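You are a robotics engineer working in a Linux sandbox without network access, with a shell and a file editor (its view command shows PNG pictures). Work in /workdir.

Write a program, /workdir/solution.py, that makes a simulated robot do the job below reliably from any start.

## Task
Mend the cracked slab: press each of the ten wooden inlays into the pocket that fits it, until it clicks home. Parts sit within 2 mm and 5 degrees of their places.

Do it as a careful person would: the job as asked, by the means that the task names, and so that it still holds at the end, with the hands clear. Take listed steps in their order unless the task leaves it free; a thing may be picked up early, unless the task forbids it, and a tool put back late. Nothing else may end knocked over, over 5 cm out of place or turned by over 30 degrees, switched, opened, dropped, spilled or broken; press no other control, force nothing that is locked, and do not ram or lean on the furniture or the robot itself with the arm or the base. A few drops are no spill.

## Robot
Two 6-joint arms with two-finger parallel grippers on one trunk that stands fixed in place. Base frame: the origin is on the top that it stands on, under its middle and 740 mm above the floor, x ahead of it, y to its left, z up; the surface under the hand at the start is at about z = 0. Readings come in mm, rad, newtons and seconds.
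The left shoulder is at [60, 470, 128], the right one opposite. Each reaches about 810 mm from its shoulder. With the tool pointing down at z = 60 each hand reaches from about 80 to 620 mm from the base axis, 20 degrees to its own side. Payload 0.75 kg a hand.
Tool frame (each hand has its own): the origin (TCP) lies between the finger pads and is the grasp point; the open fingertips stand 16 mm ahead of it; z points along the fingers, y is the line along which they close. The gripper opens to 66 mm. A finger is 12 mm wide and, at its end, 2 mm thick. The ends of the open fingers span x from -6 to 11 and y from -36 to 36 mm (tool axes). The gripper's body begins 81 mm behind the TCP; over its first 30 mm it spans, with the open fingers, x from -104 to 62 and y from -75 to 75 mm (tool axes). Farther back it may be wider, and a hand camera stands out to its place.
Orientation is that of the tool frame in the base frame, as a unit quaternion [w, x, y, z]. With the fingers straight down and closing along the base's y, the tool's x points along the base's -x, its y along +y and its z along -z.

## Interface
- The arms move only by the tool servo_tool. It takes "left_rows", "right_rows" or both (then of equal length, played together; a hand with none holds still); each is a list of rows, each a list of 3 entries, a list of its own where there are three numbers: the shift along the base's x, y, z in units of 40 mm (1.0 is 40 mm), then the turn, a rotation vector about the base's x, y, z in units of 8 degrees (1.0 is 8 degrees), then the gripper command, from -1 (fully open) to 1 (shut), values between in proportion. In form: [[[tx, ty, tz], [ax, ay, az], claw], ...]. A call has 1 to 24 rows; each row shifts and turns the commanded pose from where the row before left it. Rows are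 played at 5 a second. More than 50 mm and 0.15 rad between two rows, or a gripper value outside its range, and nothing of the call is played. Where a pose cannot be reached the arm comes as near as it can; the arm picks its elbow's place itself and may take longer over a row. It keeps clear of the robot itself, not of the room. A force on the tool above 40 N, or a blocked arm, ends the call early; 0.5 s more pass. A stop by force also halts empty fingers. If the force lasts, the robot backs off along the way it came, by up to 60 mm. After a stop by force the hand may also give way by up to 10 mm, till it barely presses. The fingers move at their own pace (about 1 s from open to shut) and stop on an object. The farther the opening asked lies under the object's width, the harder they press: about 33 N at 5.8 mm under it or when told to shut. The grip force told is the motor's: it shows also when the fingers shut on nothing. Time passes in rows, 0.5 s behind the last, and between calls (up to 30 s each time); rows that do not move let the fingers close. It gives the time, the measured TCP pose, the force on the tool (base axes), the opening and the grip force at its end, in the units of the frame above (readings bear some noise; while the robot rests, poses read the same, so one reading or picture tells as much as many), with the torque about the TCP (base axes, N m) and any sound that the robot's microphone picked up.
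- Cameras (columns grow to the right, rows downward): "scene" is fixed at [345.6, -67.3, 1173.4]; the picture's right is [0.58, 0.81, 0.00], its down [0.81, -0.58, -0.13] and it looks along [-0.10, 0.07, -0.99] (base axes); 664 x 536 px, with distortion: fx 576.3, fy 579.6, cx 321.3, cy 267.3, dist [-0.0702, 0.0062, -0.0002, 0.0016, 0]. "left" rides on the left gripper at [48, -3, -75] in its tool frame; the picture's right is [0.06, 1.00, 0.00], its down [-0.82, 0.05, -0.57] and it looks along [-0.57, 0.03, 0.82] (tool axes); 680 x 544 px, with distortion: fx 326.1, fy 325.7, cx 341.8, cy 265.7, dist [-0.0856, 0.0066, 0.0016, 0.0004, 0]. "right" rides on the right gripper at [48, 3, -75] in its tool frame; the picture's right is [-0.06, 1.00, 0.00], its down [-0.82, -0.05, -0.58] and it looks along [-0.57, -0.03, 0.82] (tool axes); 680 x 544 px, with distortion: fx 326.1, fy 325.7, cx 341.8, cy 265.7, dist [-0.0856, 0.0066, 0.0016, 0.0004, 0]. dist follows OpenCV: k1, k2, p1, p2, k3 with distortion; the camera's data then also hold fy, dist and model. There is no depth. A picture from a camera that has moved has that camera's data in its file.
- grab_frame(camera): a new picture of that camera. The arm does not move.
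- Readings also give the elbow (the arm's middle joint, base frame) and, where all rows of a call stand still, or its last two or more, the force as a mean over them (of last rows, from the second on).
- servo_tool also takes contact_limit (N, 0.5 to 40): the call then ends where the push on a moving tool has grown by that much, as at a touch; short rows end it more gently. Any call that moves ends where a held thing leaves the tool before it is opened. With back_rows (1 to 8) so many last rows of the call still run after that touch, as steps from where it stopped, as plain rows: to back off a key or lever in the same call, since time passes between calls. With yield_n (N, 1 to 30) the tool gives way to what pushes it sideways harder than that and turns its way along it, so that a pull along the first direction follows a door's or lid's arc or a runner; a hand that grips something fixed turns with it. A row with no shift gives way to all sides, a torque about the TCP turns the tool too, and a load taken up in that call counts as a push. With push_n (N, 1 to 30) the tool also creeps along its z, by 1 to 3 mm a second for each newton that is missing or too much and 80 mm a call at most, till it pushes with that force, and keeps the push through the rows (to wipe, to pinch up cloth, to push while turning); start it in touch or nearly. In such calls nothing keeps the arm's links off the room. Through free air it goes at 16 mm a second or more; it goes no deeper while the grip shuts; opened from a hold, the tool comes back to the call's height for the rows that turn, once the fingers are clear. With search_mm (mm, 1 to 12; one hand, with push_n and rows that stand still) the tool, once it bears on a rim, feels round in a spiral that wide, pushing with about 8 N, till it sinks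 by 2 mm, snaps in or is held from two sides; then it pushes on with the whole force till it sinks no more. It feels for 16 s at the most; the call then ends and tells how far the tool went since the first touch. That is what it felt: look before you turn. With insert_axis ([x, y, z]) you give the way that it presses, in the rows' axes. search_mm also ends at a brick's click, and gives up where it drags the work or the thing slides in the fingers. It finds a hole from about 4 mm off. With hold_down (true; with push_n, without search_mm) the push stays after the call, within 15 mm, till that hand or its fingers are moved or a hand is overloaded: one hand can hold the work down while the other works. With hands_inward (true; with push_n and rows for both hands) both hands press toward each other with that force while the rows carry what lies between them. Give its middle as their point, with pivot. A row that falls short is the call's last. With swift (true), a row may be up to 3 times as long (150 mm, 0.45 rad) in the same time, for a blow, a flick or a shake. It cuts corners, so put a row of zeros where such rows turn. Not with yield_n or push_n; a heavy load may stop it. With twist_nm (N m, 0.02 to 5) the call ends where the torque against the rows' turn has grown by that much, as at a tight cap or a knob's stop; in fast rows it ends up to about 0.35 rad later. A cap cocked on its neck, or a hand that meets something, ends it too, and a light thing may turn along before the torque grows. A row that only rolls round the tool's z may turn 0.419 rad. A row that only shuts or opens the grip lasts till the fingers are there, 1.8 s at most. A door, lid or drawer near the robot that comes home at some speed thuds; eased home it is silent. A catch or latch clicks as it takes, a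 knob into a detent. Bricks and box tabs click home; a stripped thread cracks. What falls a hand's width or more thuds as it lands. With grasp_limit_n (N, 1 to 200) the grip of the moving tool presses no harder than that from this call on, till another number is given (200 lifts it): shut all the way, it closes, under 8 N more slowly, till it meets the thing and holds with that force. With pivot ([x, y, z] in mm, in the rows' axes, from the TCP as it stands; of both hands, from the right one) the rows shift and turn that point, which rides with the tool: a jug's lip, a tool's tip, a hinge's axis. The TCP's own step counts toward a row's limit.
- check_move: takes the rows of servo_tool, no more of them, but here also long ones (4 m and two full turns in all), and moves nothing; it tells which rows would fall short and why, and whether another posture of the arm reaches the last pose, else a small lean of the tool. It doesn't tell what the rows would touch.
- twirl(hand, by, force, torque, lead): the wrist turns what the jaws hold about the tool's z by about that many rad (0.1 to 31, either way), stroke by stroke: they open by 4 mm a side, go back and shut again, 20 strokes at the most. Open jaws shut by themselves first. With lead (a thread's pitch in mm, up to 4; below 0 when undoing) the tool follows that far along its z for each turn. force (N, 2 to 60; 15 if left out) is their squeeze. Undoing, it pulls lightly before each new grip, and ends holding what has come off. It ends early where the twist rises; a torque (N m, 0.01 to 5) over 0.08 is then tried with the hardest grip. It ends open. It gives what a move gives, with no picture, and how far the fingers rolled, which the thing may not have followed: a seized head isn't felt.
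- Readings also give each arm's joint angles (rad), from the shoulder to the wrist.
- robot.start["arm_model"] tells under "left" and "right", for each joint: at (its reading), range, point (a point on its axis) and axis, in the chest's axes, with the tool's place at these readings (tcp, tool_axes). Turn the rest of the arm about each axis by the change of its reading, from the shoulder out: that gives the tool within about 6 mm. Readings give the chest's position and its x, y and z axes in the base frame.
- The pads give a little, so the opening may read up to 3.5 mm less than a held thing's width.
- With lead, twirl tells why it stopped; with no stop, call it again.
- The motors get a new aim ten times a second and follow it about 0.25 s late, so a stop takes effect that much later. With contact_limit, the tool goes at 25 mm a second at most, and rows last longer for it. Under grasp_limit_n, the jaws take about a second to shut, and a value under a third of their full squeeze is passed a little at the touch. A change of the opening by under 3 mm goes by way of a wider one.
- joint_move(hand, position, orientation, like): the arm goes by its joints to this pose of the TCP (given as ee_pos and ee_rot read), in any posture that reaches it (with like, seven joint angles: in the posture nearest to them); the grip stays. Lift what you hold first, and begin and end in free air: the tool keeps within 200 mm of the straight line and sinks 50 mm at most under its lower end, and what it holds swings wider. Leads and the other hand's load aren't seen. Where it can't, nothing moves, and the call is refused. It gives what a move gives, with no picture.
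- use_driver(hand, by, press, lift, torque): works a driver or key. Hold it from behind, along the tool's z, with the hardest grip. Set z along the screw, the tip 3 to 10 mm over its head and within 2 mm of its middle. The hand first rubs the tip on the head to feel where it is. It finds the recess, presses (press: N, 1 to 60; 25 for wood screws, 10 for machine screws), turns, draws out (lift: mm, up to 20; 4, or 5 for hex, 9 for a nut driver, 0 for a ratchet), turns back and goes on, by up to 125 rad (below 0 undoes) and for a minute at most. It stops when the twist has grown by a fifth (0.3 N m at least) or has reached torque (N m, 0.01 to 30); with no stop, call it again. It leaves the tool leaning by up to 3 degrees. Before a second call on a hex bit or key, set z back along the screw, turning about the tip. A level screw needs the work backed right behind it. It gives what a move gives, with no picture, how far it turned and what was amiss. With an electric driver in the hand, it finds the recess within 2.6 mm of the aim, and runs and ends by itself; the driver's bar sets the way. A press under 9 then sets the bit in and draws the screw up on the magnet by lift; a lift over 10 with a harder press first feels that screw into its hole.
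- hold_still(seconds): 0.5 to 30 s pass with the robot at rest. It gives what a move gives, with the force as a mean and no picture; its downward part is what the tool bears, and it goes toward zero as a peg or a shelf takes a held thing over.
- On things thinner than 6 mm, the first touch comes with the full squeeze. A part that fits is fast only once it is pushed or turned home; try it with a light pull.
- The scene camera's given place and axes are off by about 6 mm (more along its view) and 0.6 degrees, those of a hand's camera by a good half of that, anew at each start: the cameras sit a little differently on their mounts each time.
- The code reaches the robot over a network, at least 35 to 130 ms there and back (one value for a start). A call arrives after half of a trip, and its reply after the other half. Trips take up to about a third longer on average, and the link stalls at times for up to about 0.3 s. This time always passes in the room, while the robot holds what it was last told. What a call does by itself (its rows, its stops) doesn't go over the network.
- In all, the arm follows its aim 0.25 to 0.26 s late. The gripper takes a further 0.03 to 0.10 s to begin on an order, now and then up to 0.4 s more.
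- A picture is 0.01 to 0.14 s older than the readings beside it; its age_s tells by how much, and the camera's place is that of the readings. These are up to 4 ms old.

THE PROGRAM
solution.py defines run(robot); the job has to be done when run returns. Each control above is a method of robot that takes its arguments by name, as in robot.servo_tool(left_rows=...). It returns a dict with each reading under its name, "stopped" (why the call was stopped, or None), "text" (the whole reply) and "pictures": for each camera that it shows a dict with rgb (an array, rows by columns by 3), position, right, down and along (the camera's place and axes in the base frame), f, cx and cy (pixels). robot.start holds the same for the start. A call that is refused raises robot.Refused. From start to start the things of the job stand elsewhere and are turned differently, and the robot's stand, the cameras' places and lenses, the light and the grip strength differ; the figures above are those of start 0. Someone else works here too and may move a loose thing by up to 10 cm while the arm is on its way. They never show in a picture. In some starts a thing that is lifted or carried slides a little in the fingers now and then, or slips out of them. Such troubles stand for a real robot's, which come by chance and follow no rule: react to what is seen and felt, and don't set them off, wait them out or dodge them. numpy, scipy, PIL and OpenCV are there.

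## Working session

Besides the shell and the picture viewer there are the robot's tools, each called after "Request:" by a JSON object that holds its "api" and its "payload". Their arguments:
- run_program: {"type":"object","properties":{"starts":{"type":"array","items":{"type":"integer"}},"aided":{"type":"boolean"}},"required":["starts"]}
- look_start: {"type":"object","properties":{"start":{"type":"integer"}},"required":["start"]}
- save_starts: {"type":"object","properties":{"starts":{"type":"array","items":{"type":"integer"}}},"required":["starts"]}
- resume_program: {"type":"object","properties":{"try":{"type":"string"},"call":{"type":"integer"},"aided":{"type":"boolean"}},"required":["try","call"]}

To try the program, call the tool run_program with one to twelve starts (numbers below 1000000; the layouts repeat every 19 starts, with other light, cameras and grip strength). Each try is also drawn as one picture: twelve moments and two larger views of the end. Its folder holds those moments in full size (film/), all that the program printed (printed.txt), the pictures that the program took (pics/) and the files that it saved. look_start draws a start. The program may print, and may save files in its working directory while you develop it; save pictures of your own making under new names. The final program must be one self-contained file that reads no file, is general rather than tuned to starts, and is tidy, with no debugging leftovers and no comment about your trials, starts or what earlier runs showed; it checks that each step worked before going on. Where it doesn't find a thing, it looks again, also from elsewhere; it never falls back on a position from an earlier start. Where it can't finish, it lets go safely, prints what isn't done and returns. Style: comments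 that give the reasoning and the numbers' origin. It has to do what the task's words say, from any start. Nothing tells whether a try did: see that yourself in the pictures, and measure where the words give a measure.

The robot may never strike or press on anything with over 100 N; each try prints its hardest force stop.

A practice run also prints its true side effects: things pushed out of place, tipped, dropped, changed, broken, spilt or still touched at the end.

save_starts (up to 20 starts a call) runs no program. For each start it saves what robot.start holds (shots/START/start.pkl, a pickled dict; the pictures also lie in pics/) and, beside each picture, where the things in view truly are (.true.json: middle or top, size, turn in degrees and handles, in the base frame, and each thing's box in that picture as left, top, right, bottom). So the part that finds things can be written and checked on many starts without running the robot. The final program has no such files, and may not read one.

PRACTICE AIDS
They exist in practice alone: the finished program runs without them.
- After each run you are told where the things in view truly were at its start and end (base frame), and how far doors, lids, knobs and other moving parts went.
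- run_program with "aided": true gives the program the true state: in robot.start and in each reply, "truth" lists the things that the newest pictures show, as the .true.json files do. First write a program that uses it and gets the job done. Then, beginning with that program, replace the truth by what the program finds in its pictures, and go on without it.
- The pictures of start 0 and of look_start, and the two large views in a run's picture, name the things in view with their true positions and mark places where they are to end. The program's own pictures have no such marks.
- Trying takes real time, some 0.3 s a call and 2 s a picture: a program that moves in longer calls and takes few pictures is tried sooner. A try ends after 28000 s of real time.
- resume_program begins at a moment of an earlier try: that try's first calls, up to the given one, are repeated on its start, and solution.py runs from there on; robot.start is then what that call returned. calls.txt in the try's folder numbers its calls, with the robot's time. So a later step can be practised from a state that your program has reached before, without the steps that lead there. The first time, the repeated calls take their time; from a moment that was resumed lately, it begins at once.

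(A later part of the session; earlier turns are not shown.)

```bash
cd /workdir && ls && wc -l vis.py arm.py plan.py job.py && cat job.py
```

```text
__pycache__
arm.py
ba.py
ba2.pkl
ba2.py
bak
bak2
build.py
cal1.py
cal2.py
cal3.pkl
clumsy.py
clumsy_solution.py
col.py
dev.py
dev_solution.py
devlog.py
e1.py
e2.py
e3.py
e4.py
ed.py
final.py
fing.py
job.py
lay.py
ortho.npy
pics
plan.py
plot.py
runs
shots
show.py
sid.py
sid2.py
sid3.py
solution.py
st.py
start0
t1.py
t2.py
t3.py
t4.py
t5.py
t6.py
t7.py
t8.py
t9.py
th.py
th2.py
th3.py
th4.py
ti.py
ti2.py
tp.py
tr.py
tr2.py
ts.py
v
vis.py
xs.npy
   895 vis.py
   341 arm.py
   400 plan.py
   552 job.py
  2188 total
from plan import *

# ---------------------------------------------------------------------------
# The job
# ---------------------------------------------------------------------------
# Misses of the tool that may remain (x, y, z in mm, then the turns). An inlay's
# chamfer and its play let it in from 1.3 mm off.
GRASP_TOLERANCE = np.r_[1.6, 1.6, 1.0, 1.5 * DEG, 1.5 * DEG, 2.5 * DEG]
PRESS_TOLERANCE = np.r_[1.2, 1.2, 3.0, 3 * DEG, 3 * DEG, 6 * DEG]
IN_VIEW = np.array([-50, 0, 85.0])    # in the middle of a hand's picture, 190 mm from its camera
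U = np.r_[1, 1, 1, DEG, DEG, DEG]  # dev


class Job:
    def __init__(self, robot):
        self.robot = robot
        self.arms = [Arm(robot, side) for side in ("left", "right")]
        self.room = Room(self.arms)
        self.scene_camera = None
        self.parked = []
        self.attempt = None    # the tool's pose in the step at hand
        self.presses = Counter()

    # -- getting about

    @property
    def busy(self):
        return next((arm for arm in self.arms if arm not in self.parked), None)

    def travel(self, arm, goal, grip=None):
        for other in self.arms:
            if other is not arm:
                self.park(other)
        if arm in self.parked:
            self.parked.remove(arm)
        arm.follow(plan_way(self.room, arm, arm.within_reach(goal)), grip, 25 if arm.held else 35)

    def park(self, arm):
        """High in front of its shoulder an arm hides least of the table; what it holds stays low."""
        if arm not in self.parked:
            goal = pose((*arm.shoulder[:2] + (230, 0), self.room.cruise + 40 if arm.held else 260)) @ DOWN
            arm.follow(plan_way(self.room, arm, goal), speed=25 if arm.held else 44)
            self.parked.append(arm)

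    # -- the whole table

    def scene_view(self):
        return View(self.robot.grab_frame(camera="scene")["pictures"]["scene"])

    def take_bearings(self, view):
        """From here on all places are reckoned from the slab as this scene picture shows it."""
        room = self.room
        fit = locate_slab(view, room.filled)
        room.slab = level(view.told @ fit.T, SLAB_TOP)
        self.scene_camera = view.camera = room.slab @ inv(fit.T)
        room.borders = np.percentile(view.ground(0)[view.colours[0]], (0.3, 99.7), axis=0)
        say('bearings %.2f' % fit.share, six(room.slab) / U, room.borders.ravel())

    def find_slab(self, view):
        """Take the slab's place from a scene picture."""
        room = self.room
        view.camera = self.scene_camera
        fit = fit_slab(view, room.slab, room.filled, spread(3, (0.1, 0.1, 1)), reach=4)
        if fit.share < 0.6:
            fit = best_fit([fit, locate_slab(view, room.filled)])
        say('  scene slab %.2f' % fit.share, gap(view.camera @ fit.T, room.slab) / U)
        if fit.share < 0.35:
            raise Trouble("the slab is not to be seen")
        # From over a metre away its distance is the least sure; it lies on the table.
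        seen = view.camera @ fit.T
        sight = seen[:3, 3] - view.camera[:3, 3]
        room.slab = level(shifted(seen, sight * (SLAB_TOP - seen[2, 3]) / sight[2]), SLAB_TOP)

    def survey(self):
        for arm in self.arms:
            self.park(arm)
        view, room = self.scene_view(), self.room
        self.find_slab(view)
        room.borders = np.percentile(view.ground(0)[view.colours[0]], (0.3, 99.7), axis=0)
        room.note(view, find_pieces(view, room.slab, room.borders, room.missing or KINDS), 14)
        say('survey', [(p.kind.name[0] + p.kind.name[-2:], *p.middle[:2].round().astype(int).tolist()) for p in room.loose])
        return view

    # -- the readings' error

    def sight(self, arm, view):
        """Learn the tool's true pose from a picture of the slab."""
        slab = self.room.slab
        prior = inv(view.camera) @ slab
        # Unmeasured, the camera is up to 9 degrees and 30 mm off; one sighting halves that.
        across, roll, depth = (16, 9, 12) if not arm.sightings else (8, 6, 6) if len(arm.sightings) < 3 else (4, 0, 0)
        distance = (SLAB_TOP - view.camera[2, 3]) / view.camera[2, 2]
        swings = np.array([pose(np.array([b, -a, 0]) * distance / 2, (a / 2, b / 2, 0))
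                           for a, b in itertools.product(steps(across, 1.3) * DEG, repeat=2)])
        guesses = swings[:, None] @ poses_round(z=steps(depth, 12), yaw=steps(roll, 3)) @ prior
        fit = fit_slab(view, slab, self.room.filled, spread(15, 4), guesses.reshape(-1, 4, 4), 16)
        say('  sight', arm.side, '%.2f %d' % (fit.share, fit.count), gap(slab @ inv(fit.T), view.camera) / U)
        if fit.share > 0.7 and fit.count > 250:
            arm.learn(view.sighting, slab @ inv(fit.T) @ inv(arm.mount))

    def calibrate(self, arm):
        """Look at the slab's nearer half with the hand turned and leant in different ways."""
        arm.sightings, arm.error = [], np.zeros(18)
        slab = self.room.slab
        end = np.sign(slab[:2, 1] @ (arm.shoulder - slab[:3, 3])[:2])
        # Along the slab (mm); the hand's turn, lean and roll (degrees); the camera's distance (mm).
        looks = [(110, 0, 0, 0, 250), (130, -80, 0, 0, 210), (150, 0, 15, 15, 200), (90, 100, -10, 0, 200),
                 (140, 30, 0, 0, 280), (160, -40, 0, -10, 240), (120, 60, 10, 0, 230)]
        for along, yaw, lean, roll, distance in looks:
            if len(arm.sightings) < 4:
                tool = pose(turn=(0, 0, arm.sign * yaw * DEG)) @ pose(turn=(arm.sign * roll * DEG, lean * DEG, 0)) @ DOWN
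                tool = shifted(tool, apply(slab, (0, end * along, 0)) - apply(tool @ arm.mount, (0, 0, distance)))
                if arm.joints_for(arm.within_reach(tool)) is not None:
                    self.travel(arm, tool)
                    self.sight(arm, arm.look())
        if len(arm.sightings) < 3:
            raise Trouble(f"the {arm.side} camera does not find the slab")

    def prepare(self):
        if self.room.slab is not None:    # a second try, with the arms out of the camera's way
            for arm in self.arms:
                self.park(arm)
        self.take_bearings(self.scene_view())
        slab = self.room.slab
        for arm in self.arms:
            self.calibrate(arm)
        self.survey()
        # The measures hold only if the slab has lain still meanwhile.
        if np.linalg.norm(gap(self.room.slab, slab) * (1, 1, 0, 0, 0, SLAB_HALF_LENGTH)) > 3:
            raise Trouble("the slab has moved")

    # -- looking closely

    def refit(self, view, piece, reach):
        """Measure an inlay anew, within so many mm of where it was seen."""
        room, kind = self.room, piece.kind
        fit = fit_loose(view, kind, piece.T, reach, 1 if piece.square else 4, room.relief)
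        say('  refit %.2f %d' % (fit.share, fit.count), gap(view.camera @ fit.T @ MIDDLE, piece.T @ MIDDLE) / U)
        record(self, 'refit', self.busy, view, kind=kind, T=piece.T, fit=fit, filled=room.filled)
        if fit.share < 0.6:
            room.lose(piece)
            raise Trouble(f"the {kind.name} is not where it was")
        piece.T = squared(kind, view.camera @ fit.T) if piece.square else view.camera @ fit.T

    def identify_plain(self, view, seen):
        """Settle the kind and pose of an inlay that seems to lie flat on the table; None if it doesn't."""
        alike = [kind for kind in self.room.missing if kind.round == seen.kind.round]
        for kind in sorted(alike, key=lambda kind: abs(kind.length - seen.kind.length))[:3]:
            fit = fit_loose(view, kind, seen.T, 12, 1, self.room.relief)
            piece = Piece(kind, squared(kind, view.camera @ fit.T))
            say('  examine', kind.name, '%.2f %d' % (fit.share, fit.count), gap(view.camera @ fit.T, seen.T) / U)
            # An inlay of another size may fit as well, but then seems to lie above or below the table.
            if fit.share > 0.7 and abs(piece.T[2, 3]) < 7:
                return piece
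        return None

    def identify_fallen(self, view, patch):
        """Find which of the inlays not accounted for shows at a patch of points, and how it lies; None if none does."""
        room = self.room
        known = [piece for piece in room.loose if piece.sharp]
        slab = inv(view.camera) @ room.slab
        explained = view.blocked | view.lines(edges_on_slab(inv(slab)[:3, 3], room.filled), slab)
        for piece in known:
            explained |= SHAPES[piece.kind].cover(view, inv(view.camera) @ piece.T, 3)
        unknown = [kind for kind in room.missing if all(kind != piece.kind for piece in known)]
        fits = []
        for kind in [*room.fallen, *(kind for kind in unknown if kind not in room.fallen)]:
            fit = find_fallen(view, kind, patch, room.relief, explained)
            say('  identify', kind.name, *(('%.2f %d' % (fit.share, fit.count), six(view.camera @ fit.T @ MIDDLE) / U) if fit else ()))
            if fit and fit.share > 0.7:
                fits.append((fit, kind))
                if fit.share > 0.8 or kind in room.fallen:
                    break
        record(self, 'identify', self.busy, view, patch=patch, xy=patch.mean(0), fits=fits, loose=room.loose, filled=room.filled, fallen=dict(room.fallen))
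        if not fits:
            return None
        fit, kind = max(fits, key=lambda pair: pair[0].merit)
        piece = Piece(kind, view.camera @ fit.T @ (FLIP if (view.camera @ fit.T)[2, 2] < 0 else np.eye(4)))
        return Piece(kind, squared(kind, piece.T)) if piece.square else piece

    def examine(self, view, piece):
        """Look closely at an inlay: is it still there, and of the kind that it seemed? None if not."""
        room = self.room
        if not piece.plain:
            self.refit(view, piece, 8)
            return piece
        room.note(view, [p for p in find_pieces(view, room.slab, room.borders, room.missing) if p.sharp], 0)
        seen = min(room.loose, key=lambda p: np.linalg.norm(p.middle - piece.middle), default=None)
        if seen is None or np.linalg.norm(seen.middle - piece.middle) > 25:
            return None
        room.loose.remove(seen)
        seen = self.identify_plain(view, seen) or self.identify_fallen(view, seen.middle[None])
        return seen and room.add(seen)

    def hunt(self):
        """Look for a lost inlay: where the scene shows wood, then over the slab, then over the table."""
        room = self.room
        room.sought = True
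        spots = [patch.mean(0)[:2] for patch in find_strays(self.survey(), room.slab, room.inlays)[:3]]
        spots += [piece.middle[:2] for piece in room.loose if not piece.sharp]
        spots.sort(key=lambda xy: min((np.linalg.norm(xy - at[:2]) for at in room.fallen.values()), default=0))
        spots += [apply(room.slab, (0, y, 0))[:2] for y in (-160, 0, 160)]
        spots += [np.array([x, y]) for x in (110, 300, 490) for y in (-540, -340, -120, 120, 340, 540)
                  if room.clearance(np.array([x, y, 0.0]), []) > 0]
        for spot in spots:
            say('hunt', spot)
            arm, tool = plan_touch(room, (*spot, SLAB_TOP), IN_VIEW)
            if tool is None:
                continue
            self.travel(arm, tool, OPEN)
            view = arm.look()
            room.shunned.append(tool)    # another time, look from another side
            # A fallen inlay's outline may pass for that of another kind lying flat.
            found = find_pieces(view, room.slab, room.borders, room.missing)
            room.note(view, [Piece(p.kind, p.T, False) for p in found if np.linalg.norm(p.middle[:2] - spot) < 130], 14)
            for piece in list(room.loose):
                if piece in room.loose and not piece.sharp and np.linalg.norm(piece.middle[:2] - spot) < 80:
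                    self.examine(view, piece)
            for patch in find_strays(view, room.slab, room.inlays)[:3]:
                if room.lost and np.linalg.norm(patch.mean(0)[:2] - spot) < 130:
                    piece = self.identify_fallen(view, patch)
                    if piece:
                        room.add(piece)
            if not room.lost:
                return
        raise Trouble("an inlay is nowhere to be seen")

    # -- picking up

    def choose(self, pieces):
        """The cheapest grasp; changing arms takes a little longer."""
        grasps = []
        for plan in (plan_grasp, plan_pinch):
            grasps += filter(None, (plan(self.room, arm, piece) for piece in pieces for arm in self.arms))
            if any(grasp.cost < RELAY for grasp in grasps):
                break
        return min(grasps, key=lambda grasp: grasp.cost + 1.5 * (grasp.arm is not self.busy), default=None)

    def pick(self, grasp):
        arm, room = grasp.arm, self.room
        self.attempt = grasp.piece.T @ grasp.tool
        self.travel(arm, backed(self.attempt, 70), OPEN)
        piece = self.examine(arm.look(), grasp.piece)
        if piece is None:
            raise Trouble("the inlay is not where it was")
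        grasp = self.choose([piece])
        if grasp is None or grasp.arm is not arm:
            return
        kind, self.attempt = piece.kind, piece.T @ grasp.tool
        usual = piece.plain and grasp.at_waist
        above = backed(self.attempt, 19 if usual else 32)
        grip = min(max(grasp.opening, kind.width + 16), OPEN)
        if np.linalg.norm(gap(above, arm.tool)[3:]) > 20 * DEG:
            self.travel(arm, above, grip)
        else:
            arm.go(arm.within_reach(above), grip)
        self.refit(arm.look(), piece, 4)
        tool = room.above_ground(piece.T @ grasp.tool, grasp.opening)
        arm.go(tool, grasp.opening, speed=8)
        arm.settle(tool, GRASP_TOLERANCE, 5)
        if np.abs(gap(tool, arm.tool)[:3]).max() > 3.5:
            raise Trouble(f"the fingers don't get round the {kind.name}")
        arm.stay(1, grip=0)
        say('  shut', arm.opening, grasp.width)
        # The pads give by up to 3.5 mm, and in a waist their edges bear a little to its sides.
        if not -4 < arm.opening - grasp.width < 9:
            room.lose(piece)
            raise Trouble(f"the fingers missed the {kind.name}")
        room.loose.remove(piece)
        arm.held, arm.clicked = Piece(kind, inv(tool) @ piece.T @ grasp.tool @ grasp.held), False
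        arm.go(arm.within_reach(shifted(arm.tool, (0, 0, 22))), speed=10)
        arm.held.sharp = usual and self.fit_held(arm, arm.look(), GREENER, slide=5, swing=0 if kind.round else 6)

    def fit_held(self, arm, view, mix, slide, swing=0):
        """Measure the inlay in the fingers, where it may have slid (mm) and swung (degrees) by so much.

        A small swing looks much like a slide, above all on a round one.
        Against the slab's grain and pockets the old measure stands unless a new one fits
        clearly better. The answer is False if the inlay isn't made out within these limits.
        """
        kind, prior = arm.held.kind, inv(arm.mount) @ arm.held.T
        fingers = [walls_of(apply(inv(arm.mount), solid)) for solid in finger_solids(arm.opening)]
        pads = inv(arm.held.T) @ pose(TIP - EZ * GRIP_DEPTH / 2)
        moves = poses_round(x=steps(slide, 1.5), z=steps(slide, 1.5), pitch=steps(swing, 3))
        guesses = prior @ pads @ moves @ inv(pads)

        def hidden(points):    # it shows in front of the fingers too, so their mask won't do
            return hides(fingers, points, np.zeros(3), 1.2) | behind_slab(view, self.room.relief, points)

        def fitted(mm, degrees, guesses, reach):
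            cov = carried(pads) @ spread(mm, degrees) @ carried(pads).T
            # From so near, the chamfer is two lines, and tells a tilt to 4 degrees at best.
            return fit_inlay(view, kind, prior, cov, guesses, mix, reach, hidden, 0 * view.blocked, swing > 10)

        pitch = np.clip(swing / 3, 0.3, 3)
        if mix == GREENER:
            fit = fitted((2, 0.7, 2), (1, pitch, 2), guesses, 6)
        else:
            fit = fitted(0.05, 0.1, None, 1.5)
            say('  still %.2f %d' % (fit.share, fit.count))
            if fit.share < 0.85:
                slid = fitted((2, 0.2, 2), (0.3, pitch, 0.3), guesses, 4)
                fit = slid if slid.share > 0.82 and slid.count > 1.15 * fit.count else fit
        record(self, 'held', arm, view, kind=kind, prior=prior, mix=mix, slide=slide, swing=swing, over_table=mix == GREENER, fit=fit, filled=self.room.filled)
        say('  held %.2f %d' % (fit.share, fit.count), six(inv(prior) @ fit.T) / U)
        if fit.share < 0.68 or np.linalg.norm((fit.T @ pads - prior @ pads)[:3, 3]) > slide:
            return False
        arm.held.T = arm.mount @ fit.T
        return True

    # -- setting down and pressing in

    def let_go(self, arm):
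        arm.held = None
        arm.stay(1, grip=min(arm.opening + RELEASE, OPEN))
        arm.withdraw(backed(arm.tool, 32))

    def set_down(self, arm):
        room, held = self.room, arm.held
        place = plan_set_down(room, arm, held.kind, held.T)
        if place is None:
            raise Trouble(f"no room to set the {held.kind.name} down")
        planned = place @ inv(held.T)
        self.travel(arm, shifted(planned, (0, 0, 18)))
        self.fit_held(arm, arm.look(), GREENER, slide=9, swing=36)
        tool = place @ inv(held.T)
        if np.linalg.norm(gap(tool, planned)[3:]) > 10 * DEG:
            raise Trouble(f"the {held.kind.name} has swung in the fingers")
        arm.go(shifted(tool, (0, 0, 2)), speed=4)
        arm.push(4, 3)
        say('  set down', six(place) / U, gap(arm.tool, tool) / U, arm.force)
        room.relays[held.kind] += 1
        room.add(Piece(held.kind, lowered(held.kind, squared(held.kind, arm.tool @ held.T), room.relief)))
        self.let_go(arm)

    def fit_pocket(self, arm, view, kind):
        """The slab's pose as this camera sees it, near one pocket."""
        room, pocket = self.room, pose((*kind.pocket, 0))
        if arm.held:
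            view.blocked = view.blocked | SHAPES[kind].cover(view, inv(arm.mount) @ arm.held.T, 4)
        nearby = poses_round(steps(9, 1.5), steps(9, 1.5), yaw=(-2, 0, 2))
        guesses = inv(view.camera) @ room.slab @ pocket @ nearby @ inv(pocket)
        fit = fit_slab(view, room.slab, room.filled, spread(3, 1), guesses)
        say('  slab %.2f %d' % (fit.share, fit.count), gap(view.camera @ fit.T @ pocket, room.slab @ pocket) / U)
        if fit.share < 0.5:
            raise Trouble("the slab is not where it was")
        room.slab = level(view.camera @ fit.T, SLAB_TOP)
        return view.camera @ fit.T

    def insert(self, arm, place):
        """Bring the held inlay over its pocket by sight, lower it and press it in."""
        kind = arm.held.kind
        slab = self.room.slab
        # Its ends, too, should be within 0.5 mm.
        yaw = 3 * DEG if kind.round else 0.5 / (kind.length / 2)
        tolerance = np.r_[0.7, 0.7, 1.5, DEG, DEG, yaw]

        def tool_at(height):
            return slab @ pose((0, 0, height)) @ place @ inv(arm.held.T)

        def offset():
            return six(inv(slab @ place) @ arm.tool @ arm.held.T)

        def engaged():
            # On the rim the soft arm may read as much as 3 mm deep.
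            return arm.clicked or offset()[2] < -5

        def measure():
            view = arm.look()
            if not (self.fit_held(arm, view, ANY_CHANGE, slide=2) and well_held(arm.held)):
                raise Trouble(f"the {kind.name} has slid in the fingers")
            return self.fit_pocket(arm, view, kind)

        self.attempt = tool_at(0)
        self.travel(arm, tool_at(24))
        slab = measure()
        for _ in range(3):
            arm.go(tool_at(4), speed=8)
            slab = measure()
            arm.settle(tool_at(3), tolerance, 6)
            say('  hover', offset() / U)
            arm.go(tool_at(-8), speed=2.5)
            say('  down', offset() / U, arm.force)
            if not engaged():    # friction may hold it half-way in
                arm.push(3, 6)
            if not engaged():    # it stands on the rim, and has to feel its way
                arm.push(2, 12, search_mm=4)
                say('  searched', offset() / U)
            if engaged():
                arm.press((12, 12, 20))
                if arm.clicked:
                    return
                # Instead of sinking, it may have slid or swung in the fingers.
                # But one that lies upside down can't click, and is judged once let go.
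                seen = self.fit_held(arm, arm.look(), ANY_CHANGE, slide=8, swing=24)
                if (seen or kind in self.room.upset) and offset()[2] < -7 and np.linalg.norm(offset()[3:5]) < 5 * DEG:
                    return
                say('  no click', offset() / U)
                break
            arm.withdraw(tool_at(12))
        raise Trouble(f"the {kind.name} does not go into its pocket")

    def seat(self, arm, place):
        kind = arm.held.kind
        self.insert(arm, place)
        self.room.started.append(kind)
        self.count_click(arm, kind)
        self.let_go(arm)

    def count_click(self, arm, kind):
        if arm.clicked:
            self.room.started.remove(kind)
            self.room.seated.append(kind)

    def press_home(self, kind):
        """Press with the shut fingertips on an inlay that stands in its pocket but has not clicked."""
        room = self.room
        arm, tool = plan_touch(room, apply(room.slab @ seat(kind), (0, 0, INLAY_HEIGHT)), TIP)
        if tool is None:
            raise Trouble(f"the {kind.name} is out of reach")
        self.attempt = tool
        self.travel(arm, backed(tool, 40), OPEN)
        view = arm.look()
        home = self.fit_pocket(arm, view, kind) @ seat(kind)
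        fit = fit_in_pocket(view, kind, home, room.relief)
        seen = view.camera @ fit.T
        off = six(inv(home) @ seen)
        say('press home', kind.name, '%.2f %d' % (fit.share, fit.count), off / U)
        record(self, 'proud', arm, view, kind=kind, home=home, fit=fit, filled=room.filled)
        well_in = off[2] < POCKET_DEPTH - 1 and np.linalg.norm(off[3:5]) < 10 * DEG
        if fit.share > 0.5 and well_in and self.presses[kind] < 3:
            # The middle first; then its ends in turn, beginning with the higher one.
            along = (0, -1, 1)[self.presses[kind]] * np.sign(off[4]) * (kind.length - kind.width) / 3
            self.presses[kind] += 1
            tool = shifted(tool, apply(seen, (along, 0, INLAY_HEIGHT)) - apply(tool, TIP))
            arm.clicked = False
            arm.go(shifted(tool, (0, 0, 8)), grip=2, speed=8)
            arm.settle(shifted(tool, (0, 0, 7)), PRESS_TOLERANCE, 4)
            arm.go(shifted(tool, (0, 0, -3)), speed=3)
            arm.press((12, 20, 30))
            self.count_click(arm, kind)
            arm.withdraw(shifted(arm.tool, (0, 0, 25)))
            return
        # It has to be put in anew. One that goes down to the floor without a click is upside down.
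        room.started.remove(kind)
        self.presses[kind] = 0
        if fit.share <= 0.5:
            room.lose(Piece(kind, home))
        else:
            room.add(Piece(kind, home @ FLIP if off[2] < 2.5 and kind in room.upset else seen))

    def deliver(self, arm):
        room, held = self.room, arm.held
        place, cost = plan_seating(room, arm, held.kind, held.T)
        say('deliver', held.kind.name, '%.1f' % cost, apply(inv(held.T), finger_points(0)[:8])[:, 2].min().round(1))
        if well_held(held) and cost < relay_cost(room, held.kind) and not room.obstructed(held):
            self.seat(arm, place)
        else:
            self.set_down(arm)

    # -- the main loop

    def step(self):
        room = self.room
        for arm in self.arms:
            if arm.held:
                return self.deliver(arm)
        if room.lost and not (room.sought and (room.loose or room.started)):
            return self.hunt()
        if room.started:
            return self.press_home(room.started[0])
        for piece in room.loose:
            if piece.kind in room.filled:
                piece.kind = min(room.missing, key=lambda kind: abs(kind.length - piece.kind.length))
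                piece.sharp = False
        # What lies on the slab comes first, for it is in the way.
        grasp = (self.choose([piece for piece in room.loose if not piece.plain])
                 or self.choose([piece for piece in room.loose if not room.obstructed(piece)]))
        if grasp is None:    # perhaps what was seen is no inlay: find them anew
            room.loose, room.sought = [], False
            raise Trouble("no inlay is within reach")
        say('pick', grasp.piece.kind.name, grasp.arm.side, '%.1f' % grasp.cost, grasp.piece.middle, 'call', self.robot.n)
        self.pick(grasp)

    def recover(self):
        """After a mishap: free the hands of what they don't hold, and take stock."""
        room = self.room
        for arm in self.arms:
            if arm in self.parked:
                continue
            arm.stay(3)
            if arm.held and arm.clicked:
                room.seated.append(arm.held.kind)
            elif arm.held and arm.empty:
                room.lose(Piece(arm.held.kind, arm.tool @ arm.held.T))
            elif arm.held:    # it will be set down and grasped anew
                arm.held.sharp = False
                arm.withdraw(shifted(arm.tool, (0, 0, 20)))
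                continue
            self.let_go(arm)
        self.survey()

    def work(self):
        """Take step after step; a mishap is followed by taking stock, up to a limit."""
        action, mishaps = self.prepare, 0
        if self.room.loose: action = self.step  # dev
        for _ in range(150):
            try:
                checkpoint(self)  # dev
                self.attempt = None
                action()
                action = self.step
            except (Trouble, self.robot.Refused) as trouble:
                print("Trying again:", trouble)
                self.room.shunned += [] if self.attempt is None else [self.attempt]
                action, mishaps = self.prepare if action == self.prepare else self.recover, mishaps + 1
            self.heed_pops()
            if len(self.room.seated) == len(KINDS) or mishaps > 20:
                return

    def heed_pops(self):
        """The inlay that was nearest to the hand when a catch popped has to be pressed again."""
        room = self.room
        for arm in self.arms:
            while arm.popped_at:
                place = np.r_[arm.popped_at.pop()[:2], SLAB_TOP]
                nearest = min(room.inlays, key=lambda piece: piece.distance(place), default=None)
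                if nearest and nearest.kind in room.seated and nearest.distance(place) < 20:
                    room.seated.remove(nearest.kind)
                    room.started.append(nearest.kind)

    def put_down_here(self, arm):
        for _ in range(3):    # a push goes 80 mm at most
            arm.push(24, 3)
        self.let_go(arm)

    def finish(self):
        for arm in self.arms:
            for action in (self.set_down, self.put_down_here, self.park):
                if arm.held or action == self.park:
                    try:
                        action(arm)
                    except (Trouble, self.robot.Refused) as trouble:
                        print("While clearing the hands:", trouble)
        left = [kind.name for kind in KINDS if kind not in self.room.seated]
        print("Not done: " + ", ".join(left) if left else "All ten inlays are home.")


def run(robot):
    job = Job(robot)
    job.work()
    job.finish()
```

```bash
cd /workdir && cat arm.py && cat build.py && cat dev_solution.py
```

```text
from vis import *
from devlog import say, checkpoint, record

# ---------------------------------------------------------------------------
# One arm: its kinematics, the error of its readings, and its moves
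# ---------------------------------------------------------------------------
JOINTS = [0, 1, 3, 4, 5, 6]    # the third entry of the readings is no joint
OPEN = 66.0
DOWN = pose(turn=(0, np.pi, 0))    # fingers down, closing along y
# How far a joint's aim may stray before friction lets it follow, from slow sweeps.
SLIDING = np.array([4.5, 9, 5, 1, 1, 3]) / 1000
STICKING = np.array([7, 13, 10, 6, 6, 8]) / 1000
JITTER = 0.001     # a joint that is moved at all stops about this far off
WRIST = np.array([0, 0, -200.0])    # where the last three axes meet, in the tool's frame
FULL_REACH = 590.0    # of the wrist: links of 306 and 300 mm, the elbow 25 degrees short of straight


class Trouble(Exception):
    """A step did not go as planned; the main loop takes stock and goes on."""


def pose_from(position, quaternion):
    w, x, y, z = quaternion
    return pose(position, Rotation.from_quat([x, y, z, w]).as_rotvec())


def shifted(T, shift):
    return pose(shift) @ T


def backed(tool, distance):
    """The tool drawn back along its fingers."""
    return tool @ pose((0, 0, -distance))


def between(A, B, share):
    """The pose that far on the straight way from A to B."""
    T = pose(turn=share * turn_of(B @ inv(A))) @ A
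    T[:3, 3] = A[:3, 3] + share * (B[:3, 3] - A[:3, 3])
    return T


def gap(A, B):
    """Shift and turn, in the base's axes, that take pose B to pose A."""
    return np.r_[A[:3, 3] - B[:3, 3], turn_of(A @ inv(B))]


class Chain:
    def __init__(self, start, side):
        model = start["arm_model"][side]
        chest = pose(start["chest position"])
        self.at = np.array(model["at"])[JOINTS]
        self.range = np.array(model["range"])[JOINTS]
        self.points = apply(chest, np.array(model["point"])[JOINTS])
        self.axes = unit(np.array(model["axis"], float)[JOINTS])
        self.tool = chest @ pose(model["tcp"], Rotation.from_matrix(np.array(model["tool_axes"]).T).as_rotvec())

    def forward(self, q):
        """The tool's pose at these joint angles, and its Jacobian."""
        turns = Rotation.from_rotvec(self.axes * (q - self.at)[:, None]).as_matrix()
        T, points, axes = np.eye(4), [], []
        for R, point, axis in zip(turns, self.points, self.axes):
            points.append(apply(T, point))
            axes.append(T[:3, :3] @ axis)
            step = np.eye(4)
            step[:3, :3], step[:3, 3] = R, point - R @ point
            T = T @ step
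        T = T @ self.tool
        return T, np.vstack([np.cross(axes, T[:3, 3] - np.array(points)).T, np.array(axes).T])

    def inverse(self, goal, q):
        """Joint angles near q that reach the goal, or None."""
        q = np.array(q, float)
        for _ in range(40):
            T, J = self.forward(q)
            step = np.linalg.solve(J + 1e-9 * np.eye(6), gap(goal, T))
            q += step * min(1, 0.4 / max(np.abs(step).max(), 1e-9))
            if np.abs(step).max() < 1e-5:
                return q
        return None


class Arm:
    # The readings' error: six joint offsets, a shift and turn in the base's axes and
    # a shift and turn in the tool's. This fits the slab's pictures to 0.3 mm, 0.1 degrees.
    ERROR_SPREAD = np.r_[np.array([2, 1, 1, 3.5, 2, 3]) * DEG, [15, 15, 6], [0.7 * DEG] * 3, [1.5] * 3, [0.5 * DEG] * 3]

    def __init__(self, robot, side):
        self.robot, self.side = robot, side
        self.sign = 1 if side == "left" else -1
        self.chain = Chain(robot.start, side)
        self.take(robot.start)
        self.aim = self.read
        self.lead = np.zeros(6)    # how far each joint's aim is ahead of the joint
        self.grip = OPEN
        view = View(robot.start["pictures"][side])
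        self.nominal_mount = inv(self.read) @ view.told
        self.mount = inv(find_mount(view, self.nominal_mount, self.opening).T)
        self.error = np.zeros(18)
        self.sightings = []
        self.held = None           # the inlay in the fingers, with its pose in the tool's frame
        self.clicked = False       # a catch has snapped in, and has not popped out since
        self.popped_at = []        # where the tool was when one popped out

    def take(self, reply):
        side = self.side
        self.reply = reply
        self.read = pose_from(reply[side + "_ee_pos"], reply[side + "_ee_rot"])
        # The pose is told more finely than the joint angles are.
        q = np.array(reply[side + "_joint angles"])[JOINTS]
        T, J = self.chain.forward(q)
        self.q = q + np.clip(np.linalg.lstsq(J, gap(self.read, T), rcond=None)[0], -0.005, 0.005)
        self.opening = reply[side + "_gripper_width"]
        self.force = np.array(reply[side + "_wrist_force"])  # dev

    def listen(self, reply):
        heard = " ".join(line for line in reply["text"].splitlines() if line.startswith("heard"))
        for sound in re.findall("snap|click|pop", heard):
            self.clicked = sound != "pop"
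            if sound == "pop":
                self.popped_at.append(self.tool[:3, 3])

    @property
    def empty(self):
        return self.opening < 3

    # -- where the tool truly is

    def corrected(self, read, q, error=None):
        e = self.error if error is None else error
        T = self.chain.forward(q + e[:6])[0] @ inv(self.chain.forward(q)[0]) @ read @ pose(e[12:15], e[15:])
        T[:3, :3] = pose(turn=e[9:12])[:3, :3] @ T[:3, :3]
        return shifted(T, e[6:9])

    @property
    def tool(self):
        return self.corrected(self.read, self.q)

    def learn(self, sighting, tool):
        """Refit the readings' error with one more true pose of the tool."""
        self.sightings.append((*sighting, tool))
        noise = np.r_[[0.4] * 3, [0.12 * DEG] * 3]

        def misses(e):
            return np.concatenate([gap(self.corrected(read, q, e), seen) / noise
                                   for read, q, seen in self.sightings])

        e = self.error
        for _ in range(3):
            r = misses(e)
            J = np.array([(misses(e + d) - r) * 1e3 for d in np.diag(self.ERROR_SPREAD) * 1e-3]).T
            weight = np.repeat(1 / (1 + (r.reshape(-1, 6) ** 2).mean(1) / 9), 6)
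            step = np.linalg.solve(J.T @ (J * weight[:, None]) + np.eye(18),
                                   -J.T @ (weight * r) - e / self.ERROR_SPREAD)
            e = e + step * self.ERROR_SPREAD
        self.error = e

    @property
    def shoulder(self):
        return self.chain.points[1] + self.error[6:9]

    def joints_for(self, tool, spare=1.0):
        """Joint readings at which the tool truly has this pose; None if there are no good ones."""
        e = self.error
        T = shifted(tool, -e[6:9])
        T[:3, :3] = pose(turn=-e[9:12])[:3, :3] @ T[:3, :3]
        T = T @ inv(pose(e[12:15], e[15:]))
        out = apply(T, WRIST) - self.chain.points[1]
        seed = np.array([-self.sign * np.arctan2(out[1], out[0]), 0.3, 1.6, 0, 1.2, 0])
        seeded, J = self.chain.forward(seed)
        seed[5] = turn_of(T @ inv(seeded)) @ J[3:, 5]
        q = self.chain.inverse(T, seed)
        if q is None:
            return None
        q = q - e[:6]
        q[5] = (q[5] + np.pi) % (2 * np.pi) - np.pi
        # Clear of the joints' stops, of a straight elbow and of a straight wrist.
        inside = (q > self.chain.range[:, 0] + 0.1 * spare) & (q < self.chain.range[:, 1] - 0.1 * spare)
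        return q if inside.all() and q[2] > 0.5 * spare and q[4] > 0.35 * spare and abs(q[3]) < 1.5 else None

    def within_reach(self, tool):
        """The pose, drawn level towards the shoulder as far as need be."""
        out = apply(tool, WRIST) - self.shoulder
        excess = np.linalg.norm(out[:2]) - np.sqrt(FULL_REACH ** 2 - out[2] ** 2)
        return shifted(tool, np.r_[-max(excess, 0) * unit(out[:2]), 0])

    def way(self, tools):
        """Joint angles along the way through these poses; None if there is no such way.

        The first and last joints turn evenly and the rest goes straight, so that
        long ways bend round the shoulder and the wrist never winds past its stop.
        """
        knots = [self.q]
        for tool in tools:
            start, goal = knots[-1], self.joints_for(tool, spare=0.2)
            if goal is None:
                return None
            spin = (goal - start) * (1, 0, 0, 0, 0, 1)
            A, B = self.chain.forward(start)[0], self.chain.forward(goal - spin)[0]
            n = int(np.linalg.norm(gap(A, B)[:3]) / 30 + np.abs(goal - start).max() / 0.15) + 1
            q = start
            for s in np.arange(1, n + 1) / n:
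                q = self.chain.inverse(between(A, B, s), q)
                if q is None:
                    return None
                knots.append(q + s * spin)
        return np.array(knots)

    # -- moves

    def play(self, aims, grip=None, **options):
        """Send the aim through these poses (in the readings' frame), a row each."""
        if grip is not None:
            self.grip = grip
        claw = float(np.clip(1 - 2 * self.grip / OPEN, -1, 1))
        rows = []
        for aim in aims:
            step, self.aim = gap(aim, self.aim), aim
            # A row may be 50 mm and 0.15 rad long.
            parts = int(max(np.linalg.norm(step[:3]) / 49, np.linalg.norm(step[3:]) / 0.147)) + 1
            rows += [[(step[:3] / parts / 40).tolist(), (step[3:] / parts / (8 * DEG)).tolist(), claw]] * parts
        for first in range(0, len(rows), 24):
            self.take(self.robot.servo_tool(**{self.side + "_rows": rows[first:first + 24]}, **options))
            self.listen(self.reply)
            if self.reply["stopped"]:
                self.lead = np.zeros(6)    # after a stop the robot aims where the arm is
                if "search_mm" not in options:    # a search always tells why it ended
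                    raise Trouble(self.reply["stopped"])

    def drive(self, joints, grip=None, **options):
        """Move the aims through these joint angles.

        Sag and earlier stops leave the robot's aim unknown by some millimetres, so each
        move starts afresh from the readings and from the lead that friction allows.
        """
        before, last = self.q, self.q + self.lead
        self.aim = self.chain.forward(last)[0]
        self.play([self.chain.forward(q)[0] for q in joints], grip, **options)
        if self.held and self.empty:
            raise Trouble(f"the {self.held.kind.name} has slipped out")
        for q in joints:
            self.lead, last = np.clip(self.lead + q - last, -SLIDING, SLIDING), q
        self.lead = np.where(np.abs(self.q - before) > 3 * STICKING, self.lead,
                             np.clip(last - self.q, -STICKING, STICKING))

    def follow(self, knots, grip=None, speed=35.0):
        """Move along a way at so many mm a row, with each aim leading its joint."""
        poses = [self.chain.forward(q)[0] for q in knots]
        steps = np.array([gap(B, A) for A, B in zip(poses, poses[1:])])
        rows = np.r_[0, np.cumsum(np.maximum(np.linalg.norm(steps[:, :3], axis=1) / speed,
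                                             np.linalg.norm(steps[:, 3:], axis=1) / 0.11) + 1e-6)]
        ticks = np.linspace(0, rows[-1], int(rows[-1]) + 2)
        path = np.array([np.interp(ticks, rows, column) for column in knots.T]).T
        aims, lead = [], self.lead
        for last, q in zip(path, path[1:]):
            lead = np.where(np.abs(q - last) > 0.001, np.sign(q - last) * SLIDING, lead)
            aims.append(q + lead)
        self.drive(aims + aims[-1:], grip)

    def go(self, tool, grip=None, speed=30.0):
        knots = self.way([tool])
        if knots is None:
            raise Trouble("out of reach")
        self.follow(knots, grip, speed)

    def stay(self, rows, grip=None, **options):
        self.play([self.aim] * rows, grip, **options)

    def nudge(self, miss, tolerance):
        """Take up a small miss of the tool (base axes) with as few joints as will do."""
        J = self.chain.forward(self.q)[1] / tolerance[:, None]
        miss = miss / tolerance
        best = None
        for moving in itertools.product((False, True), repeat=6):
            moving = np.array(moving)
            step = np.zeros(6)
            # Each step comes out about a third wrong, so large ones that cancel are no use.
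            A, doubt = J[:, moving], (J[:, moving] ** 2).sum(0)
            step[moving] = np.linalg.solve(A.T @ A + np.diag(0.06 * doubt), A.T @ miss)
            cost = (((miss - J @ step) ** 2).sum() + doubt @ (JITTER ** 2 + 0.06 * step[moving] ** 2)
                    + 0.3 * moving.sum())
            if best is None or cost < best[0]:
                best = cost, step
        step = best[1]
        way = np.sign(step)
        lead = np.where(way == 0, 0.6 * self.lead, way * np.maximum(way * self.lead, 0.8 * SLIDING) + 0.6 * step)
        self.drive([self.q + lead] * 2)

    def settle(self, tool, tolerance, tries=8):
        for i in range(tries):
            miss = gap(tool, self.tool)
            if (np.abs(miss) < tolerance).all():
                say('      settled',i,np.round(miss/np.r_[1,1,1,DEG,DEG,DEG],1))
                return True
            self.nudge(miss, tolerance)
        say('      unsettled',np.round(gap(tool, self.tool)/np.r_[1,1,1,DEG,DEG,DEG],1))
        return False

    def swung_up(self, tool, mm):
        """The pose from which dip() leads to this one."""
        q = self.joints_for(tool, spare=0.2)
        if q is None:
            raise Trouble("out of reach")
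        q[1] += mm / self.chain.forward(q)[1][2, 1]
        return self.corrected(self.chain.forward(q)[0], q)

    def dip(self, mm):
        """Go down by the shoulder alone. Several joints would each break loose in their
        own time, and take the tool 1 to 2 mm aside."""
        turn = -mm / self.chain.forward(self.q)[1][2, 1]
        aims = np.tile(self.q + 0.6 * self.lead, (5, 1))
        aims[:, 1] = self.q[1] + np.sign(turn) * SLIDING[1] + turn * np.array([0.25, 0.5, 0.75, 1, 1])
        self.drive(aims)

    def withdraw(self, tool):
        """Leave the work. After pressing, the robot's aim lies deep, so one move may fall short."""
        tool = self.within_reach(tool)
        for _ in range(3):
            self.go(tool, speed=12)
            if self.tool[2, 3] > tool[2, 3] - 6:
                return

    def press(self, forces):
        """Press straight down, harder each time, till something clicks; then ease off."""
        for force in forces:
            if not self.clicked:
                self.push(6, force)
        self.push(3, 2)

    def push(self, rows, force, **options):
        self.stay(rows, push_n=force, insert_axis=[0, 0, -1], **options)
        say('      push', force, *options, self.tool[:3, 3], self.force, self.clicked)

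    def look(self):
        reply = self.robot.grab_frame(camera=self.side)
        self.listen(reply)
        view = View(reply["pictures"][self.side])
        view.blocked = view.cover([apply(inv(self.mount), s) for s in finger_solids(self.opening)], 5)
        view.sighting = (view.told @ inv(self.nominal_mount), self.q)
        view.camera = self.corrected(*view.sighting) @ self.mount
        return view
"""joins the four parts into one file without the development lines"""
import re,ast,sys
out=[]
for f in ('vis','arm','plan','job'):
    for l in open(f+'.py').read().split('\n'):
        if re.match(r'from (vis|arm|plan|devlog) import',l) or l.rstrip().endswith('# dev') or re.match(r'\s*(say|record)\(',l): continue
        out.append(l)
    out.append('')
s=re.sub(r'\n{4,}','\n\n\n','\n'.join(out)).rstrip()+'\n'
ast.parse(s); open('final.py','w').write(s); print(s.count('\n'),'lines; longest',max(map(len,s.split('\n'))))
import sys; sys.path.insert(0,'/workdir')
import job, devlog
def run(robot):
    devlog.to_file(); job.print=devlog.both
    job.run(devlog.Spy(robot))
```

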